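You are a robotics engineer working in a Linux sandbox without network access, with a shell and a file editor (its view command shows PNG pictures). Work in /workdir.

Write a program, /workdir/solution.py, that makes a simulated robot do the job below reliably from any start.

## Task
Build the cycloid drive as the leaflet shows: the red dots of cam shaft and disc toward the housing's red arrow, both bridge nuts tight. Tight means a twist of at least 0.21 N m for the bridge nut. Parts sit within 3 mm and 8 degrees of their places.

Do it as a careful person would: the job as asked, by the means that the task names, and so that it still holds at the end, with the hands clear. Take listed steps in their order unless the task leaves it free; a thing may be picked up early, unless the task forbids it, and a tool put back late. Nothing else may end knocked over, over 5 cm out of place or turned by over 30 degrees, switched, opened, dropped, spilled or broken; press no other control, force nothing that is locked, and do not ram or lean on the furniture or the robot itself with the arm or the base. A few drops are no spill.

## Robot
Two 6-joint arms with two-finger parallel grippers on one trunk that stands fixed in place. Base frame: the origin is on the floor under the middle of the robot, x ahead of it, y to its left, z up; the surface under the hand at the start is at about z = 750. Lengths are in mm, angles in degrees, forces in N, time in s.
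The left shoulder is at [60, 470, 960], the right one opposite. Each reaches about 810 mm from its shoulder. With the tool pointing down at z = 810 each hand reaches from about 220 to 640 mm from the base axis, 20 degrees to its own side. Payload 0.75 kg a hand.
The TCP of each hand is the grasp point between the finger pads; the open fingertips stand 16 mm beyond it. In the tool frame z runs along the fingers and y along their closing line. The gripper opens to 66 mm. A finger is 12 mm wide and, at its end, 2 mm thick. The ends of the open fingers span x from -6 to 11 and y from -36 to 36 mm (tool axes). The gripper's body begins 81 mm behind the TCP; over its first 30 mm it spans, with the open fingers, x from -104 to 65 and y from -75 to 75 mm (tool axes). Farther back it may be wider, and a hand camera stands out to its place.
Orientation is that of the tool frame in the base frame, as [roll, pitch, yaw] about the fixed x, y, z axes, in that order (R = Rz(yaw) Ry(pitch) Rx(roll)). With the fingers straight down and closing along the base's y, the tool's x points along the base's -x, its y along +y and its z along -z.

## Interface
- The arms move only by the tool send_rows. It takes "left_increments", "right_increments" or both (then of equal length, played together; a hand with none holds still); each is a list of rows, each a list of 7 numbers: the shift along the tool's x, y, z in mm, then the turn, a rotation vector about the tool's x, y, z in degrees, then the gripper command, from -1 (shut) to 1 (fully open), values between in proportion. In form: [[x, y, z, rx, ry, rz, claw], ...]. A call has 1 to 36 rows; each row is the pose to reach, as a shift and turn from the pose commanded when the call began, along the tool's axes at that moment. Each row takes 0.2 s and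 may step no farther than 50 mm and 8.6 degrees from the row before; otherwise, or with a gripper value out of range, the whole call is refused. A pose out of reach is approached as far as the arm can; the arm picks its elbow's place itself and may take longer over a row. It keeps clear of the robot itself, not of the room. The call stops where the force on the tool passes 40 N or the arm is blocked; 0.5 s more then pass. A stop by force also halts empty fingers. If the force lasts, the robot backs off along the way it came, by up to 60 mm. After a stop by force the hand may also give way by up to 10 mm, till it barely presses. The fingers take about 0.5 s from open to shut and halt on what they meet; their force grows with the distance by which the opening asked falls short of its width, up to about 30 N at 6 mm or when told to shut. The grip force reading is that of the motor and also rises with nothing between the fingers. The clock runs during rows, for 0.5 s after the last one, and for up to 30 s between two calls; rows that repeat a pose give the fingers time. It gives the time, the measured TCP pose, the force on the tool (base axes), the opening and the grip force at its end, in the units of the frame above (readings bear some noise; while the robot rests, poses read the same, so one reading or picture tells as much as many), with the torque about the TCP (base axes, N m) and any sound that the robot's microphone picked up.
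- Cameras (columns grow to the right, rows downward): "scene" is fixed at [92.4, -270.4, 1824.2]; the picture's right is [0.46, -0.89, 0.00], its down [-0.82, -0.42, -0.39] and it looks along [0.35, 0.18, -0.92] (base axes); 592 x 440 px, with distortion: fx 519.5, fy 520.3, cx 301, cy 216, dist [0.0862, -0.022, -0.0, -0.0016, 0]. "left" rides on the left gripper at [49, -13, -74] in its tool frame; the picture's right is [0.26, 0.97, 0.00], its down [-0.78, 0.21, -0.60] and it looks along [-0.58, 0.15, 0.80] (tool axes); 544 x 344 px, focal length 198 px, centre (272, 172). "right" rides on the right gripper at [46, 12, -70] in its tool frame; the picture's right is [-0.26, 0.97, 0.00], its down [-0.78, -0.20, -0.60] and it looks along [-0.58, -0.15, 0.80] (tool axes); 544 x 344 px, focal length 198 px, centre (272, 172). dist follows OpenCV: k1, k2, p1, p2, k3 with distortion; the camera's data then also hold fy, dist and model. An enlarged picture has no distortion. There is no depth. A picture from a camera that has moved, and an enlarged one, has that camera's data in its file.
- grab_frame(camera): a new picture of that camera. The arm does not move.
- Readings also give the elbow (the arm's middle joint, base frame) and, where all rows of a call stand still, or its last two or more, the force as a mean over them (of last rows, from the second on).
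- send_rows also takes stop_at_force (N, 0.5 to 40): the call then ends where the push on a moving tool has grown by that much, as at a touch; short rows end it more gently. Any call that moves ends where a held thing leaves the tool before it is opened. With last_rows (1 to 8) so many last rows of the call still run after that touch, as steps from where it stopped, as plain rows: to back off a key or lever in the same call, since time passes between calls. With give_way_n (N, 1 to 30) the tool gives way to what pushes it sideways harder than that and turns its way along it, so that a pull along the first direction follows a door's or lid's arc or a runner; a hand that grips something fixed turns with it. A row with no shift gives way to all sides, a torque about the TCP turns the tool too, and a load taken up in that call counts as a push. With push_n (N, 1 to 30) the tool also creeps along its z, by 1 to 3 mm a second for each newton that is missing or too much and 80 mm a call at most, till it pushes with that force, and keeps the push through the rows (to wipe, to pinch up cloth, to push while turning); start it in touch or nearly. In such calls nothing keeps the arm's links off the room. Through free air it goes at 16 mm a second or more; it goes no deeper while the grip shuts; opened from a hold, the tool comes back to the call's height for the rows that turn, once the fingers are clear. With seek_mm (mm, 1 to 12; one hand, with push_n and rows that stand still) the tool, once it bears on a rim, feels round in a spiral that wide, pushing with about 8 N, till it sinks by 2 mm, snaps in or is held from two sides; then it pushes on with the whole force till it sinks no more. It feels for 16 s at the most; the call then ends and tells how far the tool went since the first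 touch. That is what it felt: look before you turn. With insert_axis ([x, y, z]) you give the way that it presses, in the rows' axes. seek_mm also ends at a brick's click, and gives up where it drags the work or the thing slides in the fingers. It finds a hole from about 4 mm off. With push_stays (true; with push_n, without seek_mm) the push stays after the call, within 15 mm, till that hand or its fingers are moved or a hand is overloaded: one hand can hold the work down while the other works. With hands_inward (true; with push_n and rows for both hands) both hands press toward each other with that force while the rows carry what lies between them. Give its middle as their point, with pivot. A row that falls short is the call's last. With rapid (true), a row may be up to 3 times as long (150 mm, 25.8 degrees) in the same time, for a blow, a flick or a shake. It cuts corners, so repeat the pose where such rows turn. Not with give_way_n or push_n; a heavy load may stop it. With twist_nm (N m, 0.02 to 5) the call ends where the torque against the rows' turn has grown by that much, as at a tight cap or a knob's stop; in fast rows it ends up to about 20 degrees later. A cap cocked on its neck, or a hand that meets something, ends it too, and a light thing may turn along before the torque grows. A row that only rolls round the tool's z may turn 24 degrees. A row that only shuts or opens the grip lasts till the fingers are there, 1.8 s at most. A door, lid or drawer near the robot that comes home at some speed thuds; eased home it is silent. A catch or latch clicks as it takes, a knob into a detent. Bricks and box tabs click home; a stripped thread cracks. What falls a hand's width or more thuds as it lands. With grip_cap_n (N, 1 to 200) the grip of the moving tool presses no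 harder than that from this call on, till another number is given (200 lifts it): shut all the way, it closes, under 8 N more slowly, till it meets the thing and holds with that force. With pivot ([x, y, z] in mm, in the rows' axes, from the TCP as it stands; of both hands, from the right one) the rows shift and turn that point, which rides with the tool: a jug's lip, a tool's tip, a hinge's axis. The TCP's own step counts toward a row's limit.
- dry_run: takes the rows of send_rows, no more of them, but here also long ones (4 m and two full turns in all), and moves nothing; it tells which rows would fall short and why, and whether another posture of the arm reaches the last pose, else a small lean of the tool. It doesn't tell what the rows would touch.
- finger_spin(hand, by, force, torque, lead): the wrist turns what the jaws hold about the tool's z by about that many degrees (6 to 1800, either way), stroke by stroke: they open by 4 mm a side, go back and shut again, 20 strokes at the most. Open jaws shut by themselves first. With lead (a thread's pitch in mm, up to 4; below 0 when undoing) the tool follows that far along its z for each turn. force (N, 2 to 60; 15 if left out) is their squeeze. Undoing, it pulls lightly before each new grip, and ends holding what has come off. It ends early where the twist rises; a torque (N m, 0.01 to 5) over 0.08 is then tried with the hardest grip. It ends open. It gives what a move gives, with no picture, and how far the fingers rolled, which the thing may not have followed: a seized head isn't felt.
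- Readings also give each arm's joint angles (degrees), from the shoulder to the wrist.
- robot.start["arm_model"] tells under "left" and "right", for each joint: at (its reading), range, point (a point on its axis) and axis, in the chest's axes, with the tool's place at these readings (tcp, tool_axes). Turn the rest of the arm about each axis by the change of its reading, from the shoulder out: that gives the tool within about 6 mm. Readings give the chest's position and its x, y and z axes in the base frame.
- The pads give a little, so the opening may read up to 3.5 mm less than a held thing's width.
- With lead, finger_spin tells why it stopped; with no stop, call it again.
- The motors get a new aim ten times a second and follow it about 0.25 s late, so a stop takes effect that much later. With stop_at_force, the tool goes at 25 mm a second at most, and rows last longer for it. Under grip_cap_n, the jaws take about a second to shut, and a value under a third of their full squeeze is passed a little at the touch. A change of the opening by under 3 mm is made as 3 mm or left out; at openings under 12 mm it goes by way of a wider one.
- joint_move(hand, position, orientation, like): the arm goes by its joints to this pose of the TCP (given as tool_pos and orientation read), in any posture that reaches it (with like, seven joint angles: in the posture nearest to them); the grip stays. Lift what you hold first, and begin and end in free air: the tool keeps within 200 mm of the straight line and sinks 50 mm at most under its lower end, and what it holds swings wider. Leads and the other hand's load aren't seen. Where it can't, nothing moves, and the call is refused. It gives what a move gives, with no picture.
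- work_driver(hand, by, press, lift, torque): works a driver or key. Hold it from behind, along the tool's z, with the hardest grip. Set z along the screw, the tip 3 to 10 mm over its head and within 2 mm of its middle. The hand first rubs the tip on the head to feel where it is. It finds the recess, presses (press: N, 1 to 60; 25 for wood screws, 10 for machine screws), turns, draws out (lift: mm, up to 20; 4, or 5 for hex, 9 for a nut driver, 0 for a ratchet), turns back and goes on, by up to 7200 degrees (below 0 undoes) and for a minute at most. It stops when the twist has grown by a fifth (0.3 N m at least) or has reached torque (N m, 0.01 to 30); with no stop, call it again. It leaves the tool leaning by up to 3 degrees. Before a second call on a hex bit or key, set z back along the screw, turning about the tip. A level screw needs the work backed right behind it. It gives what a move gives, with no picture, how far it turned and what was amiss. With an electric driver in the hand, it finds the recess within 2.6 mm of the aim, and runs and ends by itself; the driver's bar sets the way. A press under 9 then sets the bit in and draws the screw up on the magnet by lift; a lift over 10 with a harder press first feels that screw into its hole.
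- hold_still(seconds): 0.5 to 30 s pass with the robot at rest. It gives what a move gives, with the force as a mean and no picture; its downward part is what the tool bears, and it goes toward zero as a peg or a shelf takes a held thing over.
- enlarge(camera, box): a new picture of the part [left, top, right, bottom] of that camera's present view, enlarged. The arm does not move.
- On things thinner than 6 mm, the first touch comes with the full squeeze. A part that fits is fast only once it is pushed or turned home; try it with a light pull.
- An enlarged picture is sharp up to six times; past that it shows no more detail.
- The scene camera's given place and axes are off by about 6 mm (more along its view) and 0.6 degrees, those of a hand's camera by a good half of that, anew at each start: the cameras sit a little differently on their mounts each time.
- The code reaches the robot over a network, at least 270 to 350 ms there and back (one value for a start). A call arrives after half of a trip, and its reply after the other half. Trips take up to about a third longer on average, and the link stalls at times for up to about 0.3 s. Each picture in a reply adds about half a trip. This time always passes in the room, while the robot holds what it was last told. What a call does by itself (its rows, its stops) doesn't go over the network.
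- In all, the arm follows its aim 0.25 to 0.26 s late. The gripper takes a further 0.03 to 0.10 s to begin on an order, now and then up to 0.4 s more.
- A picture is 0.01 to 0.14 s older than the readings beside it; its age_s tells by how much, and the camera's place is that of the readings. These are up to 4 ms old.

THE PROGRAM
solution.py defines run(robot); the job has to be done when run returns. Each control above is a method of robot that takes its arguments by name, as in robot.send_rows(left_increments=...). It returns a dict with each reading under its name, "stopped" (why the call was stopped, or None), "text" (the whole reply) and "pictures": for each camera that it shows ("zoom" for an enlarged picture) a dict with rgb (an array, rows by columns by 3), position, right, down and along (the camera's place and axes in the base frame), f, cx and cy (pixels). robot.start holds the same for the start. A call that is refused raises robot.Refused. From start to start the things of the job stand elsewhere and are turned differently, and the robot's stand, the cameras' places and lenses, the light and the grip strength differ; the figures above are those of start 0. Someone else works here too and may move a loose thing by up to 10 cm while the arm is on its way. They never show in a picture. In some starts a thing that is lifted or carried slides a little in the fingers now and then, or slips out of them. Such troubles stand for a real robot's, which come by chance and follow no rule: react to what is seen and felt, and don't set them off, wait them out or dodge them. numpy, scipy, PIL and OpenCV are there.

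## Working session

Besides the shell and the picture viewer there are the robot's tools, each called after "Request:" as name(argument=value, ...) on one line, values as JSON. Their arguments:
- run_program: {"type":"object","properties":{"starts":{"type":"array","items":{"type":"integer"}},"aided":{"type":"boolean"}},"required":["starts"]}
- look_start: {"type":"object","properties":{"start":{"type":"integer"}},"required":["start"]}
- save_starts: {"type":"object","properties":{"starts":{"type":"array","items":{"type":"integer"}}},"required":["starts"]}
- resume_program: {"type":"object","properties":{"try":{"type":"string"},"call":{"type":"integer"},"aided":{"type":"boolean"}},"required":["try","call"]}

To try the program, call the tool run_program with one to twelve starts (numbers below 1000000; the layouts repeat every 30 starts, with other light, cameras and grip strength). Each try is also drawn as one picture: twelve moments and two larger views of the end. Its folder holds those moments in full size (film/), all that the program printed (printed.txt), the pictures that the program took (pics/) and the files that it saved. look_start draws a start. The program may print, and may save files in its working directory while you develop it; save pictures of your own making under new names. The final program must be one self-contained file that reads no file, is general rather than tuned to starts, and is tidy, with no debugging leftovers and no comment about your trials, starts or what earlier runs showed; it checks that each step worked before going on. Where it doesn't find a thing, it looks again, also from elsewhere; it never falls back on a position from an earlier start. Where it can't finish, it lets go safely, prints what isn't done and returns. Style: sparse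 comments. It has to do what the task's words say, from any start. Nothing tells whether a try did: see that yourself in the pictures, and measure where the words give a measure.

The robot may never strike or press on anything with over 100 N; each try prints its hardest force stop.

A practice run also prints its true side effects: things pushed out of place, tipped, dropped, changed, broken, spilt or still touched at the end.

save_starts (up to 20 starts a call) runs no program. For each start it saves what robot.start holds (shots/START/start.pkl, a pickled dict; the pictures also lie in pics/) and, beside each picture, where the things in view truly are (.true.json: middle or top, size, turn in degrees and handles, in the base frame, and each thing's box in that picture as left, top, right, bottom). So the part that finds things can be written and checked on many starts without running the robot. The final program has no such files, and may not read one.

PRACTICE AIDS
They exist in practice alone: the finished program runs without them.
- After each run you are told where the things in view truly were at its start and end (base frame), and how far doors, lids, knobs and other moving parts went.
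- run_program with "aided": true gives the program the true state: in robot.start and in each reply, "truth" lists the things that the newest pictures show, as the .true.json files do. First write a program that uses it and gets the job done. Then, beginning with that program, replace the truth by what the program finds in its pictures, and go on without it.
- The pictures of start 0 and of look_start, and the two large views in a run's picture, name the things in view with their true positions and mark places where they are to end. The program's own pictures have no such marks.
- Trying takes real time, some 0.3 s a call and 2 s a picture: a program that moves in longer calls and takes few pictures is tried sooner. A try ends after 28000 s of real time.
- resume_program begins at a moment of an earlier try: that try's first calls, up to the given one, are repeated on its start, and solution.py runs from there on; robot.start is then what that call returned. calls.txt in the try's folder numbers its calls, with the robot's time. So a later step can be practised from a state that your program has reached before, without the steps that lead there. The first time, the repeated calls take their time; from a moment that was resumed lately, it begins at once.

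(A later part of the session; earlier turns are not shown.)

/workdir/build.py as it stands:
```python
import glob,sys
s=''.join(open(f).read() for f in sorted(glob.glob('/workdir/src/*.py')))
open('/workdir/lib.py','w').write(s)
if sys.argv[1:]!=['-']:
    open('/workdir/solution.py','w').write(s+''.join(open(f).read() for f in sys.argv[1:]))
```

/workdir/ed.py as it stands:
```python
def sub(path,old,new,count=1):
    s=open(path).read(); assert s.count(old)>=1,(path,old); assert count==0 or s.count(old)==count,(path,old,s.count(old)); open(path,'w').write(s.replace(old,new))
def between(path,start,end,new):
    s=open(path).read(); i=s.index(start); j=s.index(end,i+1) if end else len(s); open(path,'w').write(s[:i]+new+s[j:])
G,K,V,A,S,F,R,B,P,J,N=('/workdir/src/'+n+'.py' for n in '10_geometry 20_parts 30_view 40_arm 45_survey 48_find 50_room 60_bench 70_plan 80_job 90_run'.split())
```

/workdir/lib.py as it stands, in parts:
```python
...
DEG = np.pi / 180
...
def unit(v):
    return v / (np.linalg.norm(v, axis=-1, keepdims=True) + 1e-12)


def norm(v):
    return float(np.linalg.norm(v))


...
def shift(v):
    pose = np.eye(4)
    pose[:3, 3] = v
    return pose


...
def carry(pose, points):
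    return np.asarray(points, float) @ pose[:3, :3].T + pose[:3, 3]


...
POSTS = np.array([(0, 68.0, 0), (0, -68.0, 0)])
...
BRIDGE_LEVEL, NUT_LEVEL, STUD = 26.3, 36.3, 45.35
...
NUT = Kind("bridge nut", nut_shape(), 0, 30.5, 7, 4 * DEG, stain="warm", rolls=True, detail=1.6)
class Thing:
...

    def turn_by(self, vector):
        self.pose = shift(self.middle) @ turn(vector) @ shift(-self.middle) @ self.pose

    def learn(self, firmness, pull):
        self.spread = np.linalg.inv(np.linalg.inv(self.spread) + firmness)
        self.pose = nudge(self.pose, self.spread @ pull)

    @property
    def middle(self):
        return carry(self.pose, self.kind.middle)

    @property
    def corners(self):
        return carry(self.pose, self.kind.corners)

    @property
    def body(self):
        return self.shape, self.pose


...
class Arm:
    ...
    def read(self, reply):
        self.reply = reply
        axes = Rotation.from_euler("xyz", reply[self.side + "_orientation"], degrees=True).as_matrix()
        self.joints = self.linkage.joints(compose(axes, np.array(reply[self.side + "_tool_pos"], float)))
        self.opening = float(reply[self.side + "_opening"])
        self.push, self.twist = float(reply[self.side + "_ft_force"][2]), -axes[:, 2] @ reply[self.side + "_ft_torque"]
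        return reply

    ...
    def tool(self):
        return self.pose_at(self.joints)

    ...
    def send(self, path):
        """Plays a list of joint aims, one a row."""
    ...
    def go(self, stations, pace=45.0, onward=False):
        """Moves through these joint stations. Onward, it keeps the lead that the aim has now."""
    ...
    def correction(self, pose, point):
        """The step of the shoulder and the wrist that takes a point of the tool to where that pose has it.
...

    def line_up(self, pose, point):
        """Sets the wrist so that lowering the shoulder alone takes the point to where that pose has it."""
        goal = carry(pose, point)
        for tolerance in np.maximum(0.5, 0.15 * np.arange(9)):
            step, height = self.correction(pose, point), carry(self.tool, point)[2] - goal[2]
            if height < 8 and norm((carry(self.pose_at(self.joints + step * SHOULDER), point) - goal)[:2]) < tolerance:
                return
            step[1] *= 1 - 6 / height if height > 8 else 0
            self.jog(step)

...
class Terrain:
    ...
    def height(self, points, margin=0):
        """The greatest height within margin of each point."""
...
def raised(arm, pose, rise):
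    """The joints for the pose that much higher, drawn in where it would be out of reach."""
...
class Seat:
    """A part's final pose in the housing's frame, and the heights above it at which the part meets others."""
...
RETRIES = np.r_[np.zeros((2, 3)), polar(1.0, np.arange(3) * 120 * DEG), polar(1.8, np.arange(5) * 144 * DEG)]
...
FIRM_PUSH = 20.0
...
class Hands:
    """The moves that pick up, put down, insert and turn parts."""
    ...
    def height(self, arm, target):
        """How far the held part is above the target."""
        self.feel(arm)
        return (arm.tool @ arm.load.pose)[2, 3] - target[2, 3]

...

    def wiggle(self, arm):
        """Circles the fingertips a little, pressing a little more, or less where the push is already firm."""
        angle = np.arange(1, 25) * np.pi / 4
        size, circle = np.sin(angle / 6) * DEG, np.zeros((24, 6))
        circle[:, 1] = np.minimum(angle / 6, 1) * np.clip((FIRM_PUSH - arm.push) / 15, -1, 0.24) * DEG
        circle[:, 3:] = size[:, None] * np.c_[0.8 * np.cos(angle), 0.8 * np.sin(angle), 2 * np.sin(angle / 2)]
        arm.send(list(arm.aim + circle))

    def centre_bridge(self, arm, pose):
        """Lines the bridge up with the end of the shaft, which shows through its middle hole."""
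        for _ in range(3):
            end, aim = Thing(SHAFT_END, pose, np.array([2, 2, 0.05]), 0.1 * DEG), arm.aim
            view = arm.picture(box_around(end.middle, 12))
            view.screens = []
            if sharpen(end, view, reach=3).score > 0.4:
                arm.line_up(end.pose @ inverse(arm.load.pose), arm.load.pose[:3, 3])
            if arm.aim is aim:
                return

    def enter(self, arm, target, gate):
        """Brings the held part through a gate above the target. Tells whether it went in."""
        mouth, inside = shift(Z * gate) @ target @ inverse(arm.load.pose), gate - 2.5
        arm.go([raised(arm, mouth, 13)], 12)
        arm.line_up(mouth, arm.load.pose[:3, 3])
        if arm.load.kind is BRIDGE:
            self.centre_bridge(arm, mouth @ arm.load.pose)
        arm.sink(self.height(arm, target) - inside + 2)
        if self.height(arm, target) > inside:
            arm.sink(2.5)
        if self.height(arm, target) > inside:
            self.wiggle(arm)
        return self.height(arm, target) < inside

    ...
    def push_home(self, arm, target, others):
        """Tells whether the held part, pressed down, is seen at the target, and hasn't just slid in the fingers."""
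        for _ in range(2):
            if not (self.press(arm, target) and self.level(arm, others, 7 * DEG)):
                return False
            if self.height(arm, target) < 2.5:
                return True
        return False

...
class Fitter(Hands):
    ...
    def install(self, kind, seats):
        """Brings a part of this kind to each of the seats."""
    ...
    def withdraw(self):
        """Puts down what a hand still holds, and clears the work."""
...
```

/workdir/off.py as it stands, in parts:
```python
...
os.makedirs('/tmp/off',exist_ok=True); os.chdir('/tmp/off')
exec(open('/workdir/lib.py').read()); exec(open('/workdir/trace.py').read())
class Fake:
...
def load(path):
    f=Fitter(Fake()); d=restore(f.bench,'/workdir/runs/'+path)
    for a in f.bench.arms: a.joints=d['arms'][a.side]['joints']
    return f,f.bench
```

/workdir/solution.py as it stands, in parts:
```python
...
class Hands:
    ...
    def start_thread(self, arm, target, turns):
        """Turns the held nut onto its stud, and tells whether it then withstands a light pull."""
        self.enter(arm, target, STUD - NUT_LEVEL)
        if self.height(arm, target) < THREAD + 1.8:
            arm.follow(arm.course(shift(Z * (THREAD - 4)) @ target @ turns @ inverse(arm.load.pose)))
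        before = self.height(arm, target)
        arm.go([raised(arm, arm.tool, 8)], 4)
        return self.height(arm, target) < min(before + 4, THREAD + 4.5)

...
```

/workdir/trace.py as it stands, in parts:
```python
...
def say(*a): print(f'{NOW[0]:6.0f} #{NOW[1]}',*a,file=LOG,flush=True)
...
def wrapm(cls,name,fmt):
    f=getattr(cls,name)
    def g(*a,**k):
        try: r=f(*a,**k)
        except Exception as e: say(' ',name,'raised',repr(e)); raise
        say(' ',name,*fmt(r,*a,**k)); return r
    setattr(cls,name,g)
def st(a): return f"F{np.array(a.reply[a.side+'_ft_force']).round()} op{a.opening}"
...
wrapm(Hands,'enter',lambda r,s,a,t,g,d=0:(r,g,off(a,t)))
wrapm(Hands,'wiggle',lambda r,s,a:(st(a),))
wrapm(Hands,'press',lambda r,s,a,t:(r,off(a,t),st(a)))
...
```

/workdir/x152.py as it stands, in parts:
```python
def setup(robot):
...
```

```bash
cd /workdir; cat > e11.py <<'E'
exec(open('ed.py').read())
sub(A,"""    def line_up(self, pose, point):
        \"\"\"Sets the wrist so that lowering the shoulder alone takes the point to where that pose has it.\"\"\"
        goal = carry(pose, point)
""","""    def line_up(self, pose, point):
        \"\"\"Sets the wrist so that lowering the shoulder alone takes the point to where that pose has it.\"\"\"
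        pose = shift(0.6 * self.inward) @ pose
        goal = carry(pose, point)
""")
sub(A,"""    @property
    def aside(self):""","""    @property
    def inward(self):
        \"\"\"The level way to the shoulder. A hand that presses down yields the other way.\"\"\"
        return unit((self.linkage.shoulder - self.tool[:3, 3]) * (1 - Z))

    @property
    def aside(self):""")
between(J,"    def wiggle(self, arm):","    def centre_bridge",'''    def wiggle(self, arm, drift=np.zeros(3)):
        """Circles the fingertips while they drift on, pressing a little more, or less where the push is firm."""
        angle = np.arange(1, 25) * np.pi / 4
        step = arm.correction(shift(drift) @ arm.tool, arm.load.pose[:3, 3])
        step[1] = np.clip((FIRM_PUSH - arm.push) / 15, -1, 0.24) * DEG
        size, circle = np.sin(angle / 6) * DEG, np.outer(np.minimum(angle / 6, 1), step)
        circle[:, 3:] += size[:, None] * np.c_[0.8 * np.cos(angle), 0.8 * np.sin(angle), 2 * np.sin(angle / 2)]
        arm.send(list(arm.aim + circle))

''')
sub(J,"""        if self.height(arm, target) > inside:
            self.wiggle(arm)
        return self.height(arm, target) < inside
""","""        for _ in range(2):
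            if self.height(arm, target) > inside:
                miss = (target - arm.tool @ arm.load.pose)[:3, 3] * (1 - Z) + arm.inward
                self.wiggle(arm, miss / max(1, norm(miss) / 3))
        return self.height(arm, target) < inside
""")
s=open('trace.py').read().replace("wrapm(Hands,'wiggle',lambda r,s,a:(st(a),))","wrapm(Hands,'wiggle',lambda r,s,a,d=0:(d,(a.tool@a.load.pose)[:3,3],st(a)))"); open('trace.py','w').write(s)
E
python3 e11.py
cat > x3.py <<'E'

def run(robot):
    try:
        f,b,a=setup(robot)
        RETRIES[:]=0; N=[0]; real=Hands.start_thread
        def st_(s,arm,target,turns):
            N[0]+=1
            if N[0]>9: Hands.start_thread=real; return real(s,arm,target,turns)
            s.enter(arm,target,STUD-NUT_LEVEL); arm.go([raised(arm, arm.tool, 8)], 4); return False
        Hands.start_thread=st_
        f.install(NUT,[Seat(post + NUT_LEVEL * Z, 0, (STUD - NUT_LEVEL,)) for post in POSTS])
        f.withdraw()
    except Exception: say(traceback.format_exc()); print('FAILED',traceback.format_exc()[-300:])
E
python3 build.py trace.py x152.py x3.py
```

```text
(no output)
```

Request:
resume_program(try="054_start152", call=861, aided=true)

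```text
start 152: the program ran to its end; ended at 2100 s after 202 calls; force stops 0; side effects: none; picture: runs/058_start152/film.png
truly, at the start (base frame, mm): drive housing middle [388.0, -171.0, 786.0], turned 52.0 degrees; ring pin middle [339.0, 229.0, 771.0], turned -16.0 degrees; ring pin middle [269.0, 173.0, 756.0], turned -151.0 degrees; ring pin middle [323.0, 127.0, 771.0], turned -90.0 degrees; ring pin middle [390.0, 274.0, 763.0], turned 89.0 degrees; ring pin middle [452.0, 183.0, 771.0], turned -122.0 degrees; ring pin middle [402.0, 174.0, 771.0], turned 102.0 degrees; ring pin middle [283.0, 232.0, 771.0], turned -135.0 degrees; ring pin middle [488.0, 191.0, 771.0], turned -1.0 degrees; ring pin middle [386.0, 132.0, 771.0], turned 70.0 degrees; cam shaft middle [502.0, 301.0, 759.0], turned -3.0 degrees; bronze bush middle [526.0, 14.0, 764.0], turned -154.0 degrees; lobed disc middle [312.0, -361.0, 768.0], turned 60.0 degrees; output flange middle [362.0, -512.0, 779.0], turned 28.0 degrees; bridge plate middle [472.0, -423.0, 770.0], turned -89.0 degrees; bridge nut middle [459.0, 241.0, 765.0], turned 82.0 degrees
truly, at the end (base frame, mm): drive housing middle [387.0, -172.0, 786.0], turned 51.0 degrees; ring pin middle [422.0, -200.0, 781.0], turned -68.0 degrees; ring pin middle [396.0, -216.0, 781.0], turned -115.0 degrees; ring pin middle [393.0, -127.0, 781.0], turned -173.0 degrees; ring pin middle [432.0, -171.0, 781.0], turned 49.0 degrees; ring pin middle [344.0, -157.0, 781.0], turned -172.0 degrees; ring pin middle [363.0, -133.0, 781.0], turned -54.0 degrees; ring pin middle [345.0, -188.0, 781.0], turned -133.0 degrees; cam shaft middle [389.0, -174.0, 796.0], turned 51.0 degrees; lobed disc middle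 [389.0, -174.0, 786.0], turned 52.0 degrees; output flange middle [387.0, -172.0, 799.0], turned 52.0 degrees; bridge plate middle [387.0, -172.0, 807.0], turned -129.0 degrees; bridge nut middle [344.0, -225.0, 825.0], turned -130.0 degrees; bridge nut middle [429.0, -119.0, 825.0], turned -54.0 degrees; kitting board middle [403.0, -424.0, 757.0], turned -89.0 degrees; table scale tare button middle [494.0, 520.0, 769.0], slid to -0.0 (shut 0.0, open 2.0)
truly, parts that move: table scale tare button slides from 0 (shut) to 2 (open) mm: -0 at the start, -0 to -0 on the way, -0 at the end
```

```bash
cd /workdir; grep -v 'jog line_up\|jog steer\|see \|inspect' runs/058_start152/trace.txt | cut -c1-200
```

```text
  1723 #2   best_stop right 0.1 seat [ 354. -224.  812.] 0
  1727 #5   held bridge nut k0 sc 0.79 sh 0.96 d [ 0.77  0.1   0.73  0.22  0.52 -0.01]
  1737 #12   line_up [1.22 1.05 5.89] bend 99
  1740 #13       jog sink [0.   1.56 0.   0.   0.   0.  ] got [-0.13  1.13  0.    0.11 -0.32 -0.22] [ 353.07 -224.2   819.89] F[-1. -1.  3.] op29.4
  1742 #14       jog sink [0.   0.38 0.   0.   0.   0.  ] got [-0.03  0.06 -0.1   0.08  0.12  0.02] [ 353.13 -224.12  819.87] F[-5. -4. 10.] op29.4
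  1747 #15   wiggle [-1.33 -0.5   0.  ] [ 353.06 -224.21  819.39] F[ 1. -0. 15.] op29.4
  1753 #16   wiggle [-1.26 -0.41  0.  ] [ 353.33 -224.12  819.07] F[-1. -2. 15.] op29.4
  1753 #16   enter False 9.050000000000004 [ 0.76 -0.14  6.61  1.54 -0.23]
  1759 #20   held bridge nut k2 sc 0.78 sh 0.97 d [-0.18 -0.09  0.08  0.12  0.25 -0.  ]
  1771 #28   line_up [0.82 1.12 6.8 ] bend 98
  1773 #29       jog sink [0.   1.69 0.   0.   0.   0.  ] got [-0.07  1.42 -0.11 -0.19 -0.2   0.09] [ 352.76 -224.38  819.19] F[-3. -2.  3.] op29.4
  1775 #30       jog sink [0.   0.38 0.   0.   0.   0.  ] got [ 0.    0.02 -0.03  0.    0.01  0.  ] [ 352.86 -224.28  819.19] F[-3. -3. 12.] op29.4
  1780 #31   wiggle [-1.03  0.14  0.  ] [ 352.82 -224.34  818.73] F[ 0. -1. 12.] op29.4
  1780 #31   enter True 9.050000000000004 [ 0.23 -0.85  6.34  1.7  -0.42]
  1786 #35   held bridge nut k4 sc 0.78 sh 0.97 d [ 0.08 -0.06 -0.11  0.27  0.38 -0.01]
  1795 #41   line_up [1.14 1.02 4.93] bend 98
  1797 #42       jog sink [0.   1.41 0.   0.   0.   0.  ] got [-0.04  1.13 -0.1   0.01 -0.16 -0.18] [ 352.67 -224.15  818.92] F[-2. -1.  3.] op29.4
  1799 #43       jog sink [0.   0.38 0.   0.   0.   0.  ] got [ 0.03  0.18 -0.27 -0.06  0.37 -0.04] [ 352.69 -224.14  818.87] F[-8. -6.  9.] op29.4
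  1804 #44   wiggle [-1.1  -0.68  0.  ] [ 352.82 -224.2   818.34] F[-4. -4. 10.] op29.4
  1804 #44   enter True 9.050000000000004 [ 0.47 -0.03  6.28  1.3  -0.18]
  1810 #48   held bridge nut k6 sc 0.77 sh 0.97 d [-0.21 -0.06 -0.13  0.26 -0.14 -0.03]
  1819 #54   line_up [0.91 0.34 4.36] bend 98
  1821 #55       jog sink [0.   1.33 0.   0.   0.   0.  ] got [-0.01  1.07 -0.05  0.13 -0.22 -0.01] [ 352.21 -224.06  818.82] F[-2. -2.  1.] op29.4
  1821 #55   enter True 9.050000000000004 [-0.33 -0.22  6.49  1.1  -0.18]
  1827 #59   held bridge nut k8 sc 0.78 sh 0.99 d [ 0.21 -0.05 -0.07  0.33 -0.05 -0.03]
  1840 #68   line_up [0.98 0.78 5.98] bend 98
  1843 #69       jog sink [0.   1.57 0.   0.   0.   0.  ] got [ 0.01  1.22  0.01 -0.06 -0.32  0.01] [ 352.2  -224.33  819.16] F[-2. -3.  6.] op29.4
  1844 #70       jog sink [0.   0.38 0.   0.   0.   0.  ] got [-0.02  0.02 -0.04 -0.    0.01 -0.02] [ 352.4  -224.33  819.16] F[-7. -6. 13.] op29.4
  1850 #71   wiggle [-0.71 -0.21  0.  ] [ 352.36 -224.36  818.69] F[-3. -2. 15.] op29.4
  1850 #71   enter True 9.050000000000004 [-0.1  -0.46  6.33  1.71 -0.5 ]
  1852 #72   insert False F[-0. -0. -6.] op29.4
  1852 #72   best_stop right 0.2 seat [ 352. -224.  812.] 0
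  1857 #75   held bridge nut k10 sc 0.82 sh 1.00 d [-0.17 -0.06 -0.07  0.22 -0.04 -0.02]
  1868 #82   line_up [0.95 0.79 4.37] bend 98
  1870 #83       jog sink [0.   1.33 0.   0.   0.   0.  ] got [ 0.03  1.15 -0.09  0.07 -0.17 -0.06] [ 351.76 -223.66  818.88] F[-2. -2.  2.] op29.4
  1870 #83   enter True 9.050000000000004 [-0.4   0.2   6.1   1.14 -0.15]
  1876 #87   held bridge nut k12 sc 0.84 sh 1.00 d [ 0.18 -0.01 -0.03  0.21 -0.2  -0.03]
  1886 #94   line_up [1.18 1.22 6.37] bend 98
  1889 #95       jog sink [0.   1.63 0.   0.   0.   0.  ] got [-0.04  1.51 -0.19  0.03 -0.1  -0.2 ] [ 351.94 -224.09  818.84] F[-2. -1.  0.] op29.4
  1889 #95   enter True 9.050000000000004 [-0.04 -0.06  6.16  1.01  0.07]
  1894 #99   held bridge nut k14 sc 0.84 sh 0.99 d [ 0.14 -0.    0.02  0.19 -0.25 -0.04]
  1905 #106   line_up [1.74 1.11 7.02] bend 98
  1907 #107       jog sink [0.   1.72 0.   0.   0.   0.  ] got [ 0.05  1.5  -0.15  0.05 -0.14 -0.03] [ 352.06 -224.12  819.1 ] F[-5. -4.  8.] op29.4
  1909 #108       jog sink [0.   0.38 0.   0.   0.   0.  ] got [ 0.02  0.06 -0.07 -0.04  0.1   0.04] [ 352.04 -224.15  818.99] F[-4. -4. 14.] op29.4
  1914 #109   wiggle [-0.75 -0.86  0.  ] [ 352.09 -224.19  818.53] F[-0. -0. 18.] op29.4
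  1914 #109   enter True 9.050000000000004 [ 0.04  0.17  6.14  1.62 -0.75]
  1920 #113   held bridge nut k16 sc 0.82 sh 1.00 d [-0.21 -0.04 -0.03  0.16 -0.23 -0.03]
  1932 #121   line_up [1.17 0.77 5.48] bend 98
  1934 #122       jog sink [0.   1.49 0.   0.   0.   0.  ] got [-0.03  1.33 -0.12  0.09 -0.09 -0.12] [ 351.72 -224.22  818.94] F[-4. -1.  3.] op29.4
  1934 #122   enter True 9.050000000000004 [-0.34 -0.38  6.18  1.27  0.05]
  1940 #126   held bridge nut k18 sc 0.82 sh 1.00 d [ 0.12 -0.02 -0.03  0.18 -0.3  -0.04]
  1950 #133   line_up [1.5  0.95 5.3 ] bend 98
  1952 #134       jog sink [0.   1.47 0.   0.   0.   0.  ] got [ 0.08  1.27 -0.1  -0.01 -0.09 -0.04] [ 351.48 -224.21  818.98] F[-2. -2.  2.] op29.4
  1952 #134   enter True 9.050000000000004 [-0.28  0.1   6.32  1.32  0.17]
  1964 #137   start_thread True 38 [-1.13 -0.4   6.35  0.76 89.24] F[  2.   1. -21.] op29.4
  1964 #137   insert True F[  2.   1. -21.] op29.4
  1971 #143   locate (array([0.13, 0.19, 0.93]), 1.3) bridge nut yaw -75.8 {'shaft': 0, 'disc': 1, 'flange': 1}
  1971 #143   confirm True
  1971 #143 STATE f143
  1990 #150   study bridge nut k22 n2 sc 0.88 [482.34 105.08 765.81] lean 1.3 d [ 0.02  0.29  0.31 -0.96 -0.91 -0.17]
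  1990 #150   any_grip 5.1 left width 30.5 at [-2.  2.  8.] hand tilt 7
  2004 #157   descend [ 0.91 -1.49  1.42] F[-3.  3.  3.] op46.7
  2007 #159   grip left bridge nut [482. 105. 766.] lean 0 tilt 7 [-0.06 -0.47 -1.07 -0.3  -0.59 -0.51] F[-3.  3. -0.] op30.0
  2007 #159   best_stop left 4.8 spot [280. -10. 750.] 0
  2007 #159   best_stop left 4.8 spot [280. -10. 750.] 0
  2014 #162   held bridge nut k25 sc 0.77 sh 1.00 d [-0.34  0.29  0.1   0.3   0.27 -0.13]
  2021 #166   descend [-1.01  1.74 -3.86] F[-3.  6.  8.] op30.0
  2026 #168   set_down [280. -10. 750.] 0 0
  2026 #168 STATE f168
  2043 #175   study bridge nut k26 n2 sc 0.87 [279.71 -10.7  758.68] lean 1.1 d [-1.29  1.14  1.18  1.04 -0.43 -0.43]
  2043 #175   any_grip 0.6 right width 30.5 at [-0. -2.  8.] hand tilt 0
  2057 #182   descend [-1.   -0.58 -1.24] F[-1. -1.  2.] op47.0
  2060 #184   grip right bridge nut [280. -11. 758.] lean 0 tilt 0 [ 0.77  0.88  1.45  0.43 -0.42  0.02] F[-2. -3.  3.] op29.2
  2060 #184   best_stop right 0.2 seat [ 436. -119.  812.] 0
  2060 #184   best_stop right 0.2 seat [ 436. -119.  812.] 0
  2068 #187   held bridge nut k29 sc 0.72 sh 0.97 d [ 0.11  0.07 -0.05 -0.15  0.69  0.  ]
  2074 #191   line_up [0.8  0.3  4.29] bend 60
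  2077 #192       jog sink [0.   0.98 0.   0.   0.   0.  ] got [ 0.01  0.77  0.02  0.03 -0.25 -0.02] [ 434.81 -118.21  818.76] F[-0. -2.  3.] op29.2
  2077 #192   enter True 9.050000000000004 [-0.04 -0.23  6.38  0.92  0.27]
  2089 #195   start_thread True 42 [-0.11 -0.8   6.65  0.29 60.52] F[ -1.  -1. -16.] op29.2
  2089 #195   insert True F[ -1.  -1. -16.] op29.2
  2096 #201   locate (array([-0.15,  0.42,  1.2 ]), 0.9) bridge nut yaw -149.5 {'shaft': 0, 'disc': 1, 'flange': 1}
  2096 #201   confirm True
  2096 #201   install DONE bridge nut cpu 18
```

```bash
cd /workdir; cat > e12.py <<'E'
exec(open('ed.py').read())
sub(J,"        self.enter(arm, target, STUD - NUT_LEVEL)\n","        self.enter(arm, target, STUD - NUT_LEVEL + 0.6)\n")
sub(J,"def wiggle(self, arm, drift=np.zeros(3)):","def wiggle(self, arm, drift=(0, 0, 0)):")
E
python3 e12.py; grep -n -A4 "^def shift" src/10_geometry.py; grep -c "start_thread False" runs/056_start152/trace.txt; grep -c "start_thread True" runs/056_start152/trace.txt; python3 build.py; python3 lint.py; cp solution.py final_b.py; rm -rf src_bak10; cp -r src src_bak10; python3 build.py trace.py; python3 -c "
import solution as s
print(s.shift((0,0,0)))"; rm -f trace.txt
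```

```text
43:def shift(v):
44-    pose = np.eye(4)
45-    pose[:3, 3] = v
46-    return pose
47-
8
2
unused top run
attr never read weights 925
attr never read bias 926
attr never read seen 927
undefined set()
long [] lines 2506
comments ['# ---------------------------------------------------------------- geometry', '# ---------------------------------------------------------------- parts', '# ---------------------------------------------------------------- the hand', '# ---------------------------------------------------------------- pictures', '# ---------------------------------------------------------------- fitting shapes to pictures', '# ---------------------------------------------------------------- the arms', '# A joint stops short of its aim by its play, which grows with the load, and droops under the load.', "# An arm's errors: the joints' offsets, their bending per N m, and a nudge of the camera's mount.", '# ---------------------------------------------------------------- learning where the arms truly are', '# ---------------------------------------------------------------- finding things', 'ON_SIDE = turn(-Y * np.pi / 2)  # mark up, as the cam shaft rolls to rest', '# ---------------------------------------------------------------- room to move', '# ---------------------------------------------------------------- what is on the table', '# ---------------------------------------------------------------- choosing grips', '# ---------------------------------------------------------------- handling parts', '# ---------------------------------------------------------------- the job']
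[[1. 0. 0. 0.]
 [0. 1. 0. 0.]
 [0. 0. 1. 0.]
 [0. 0. 0. 1.]]
```

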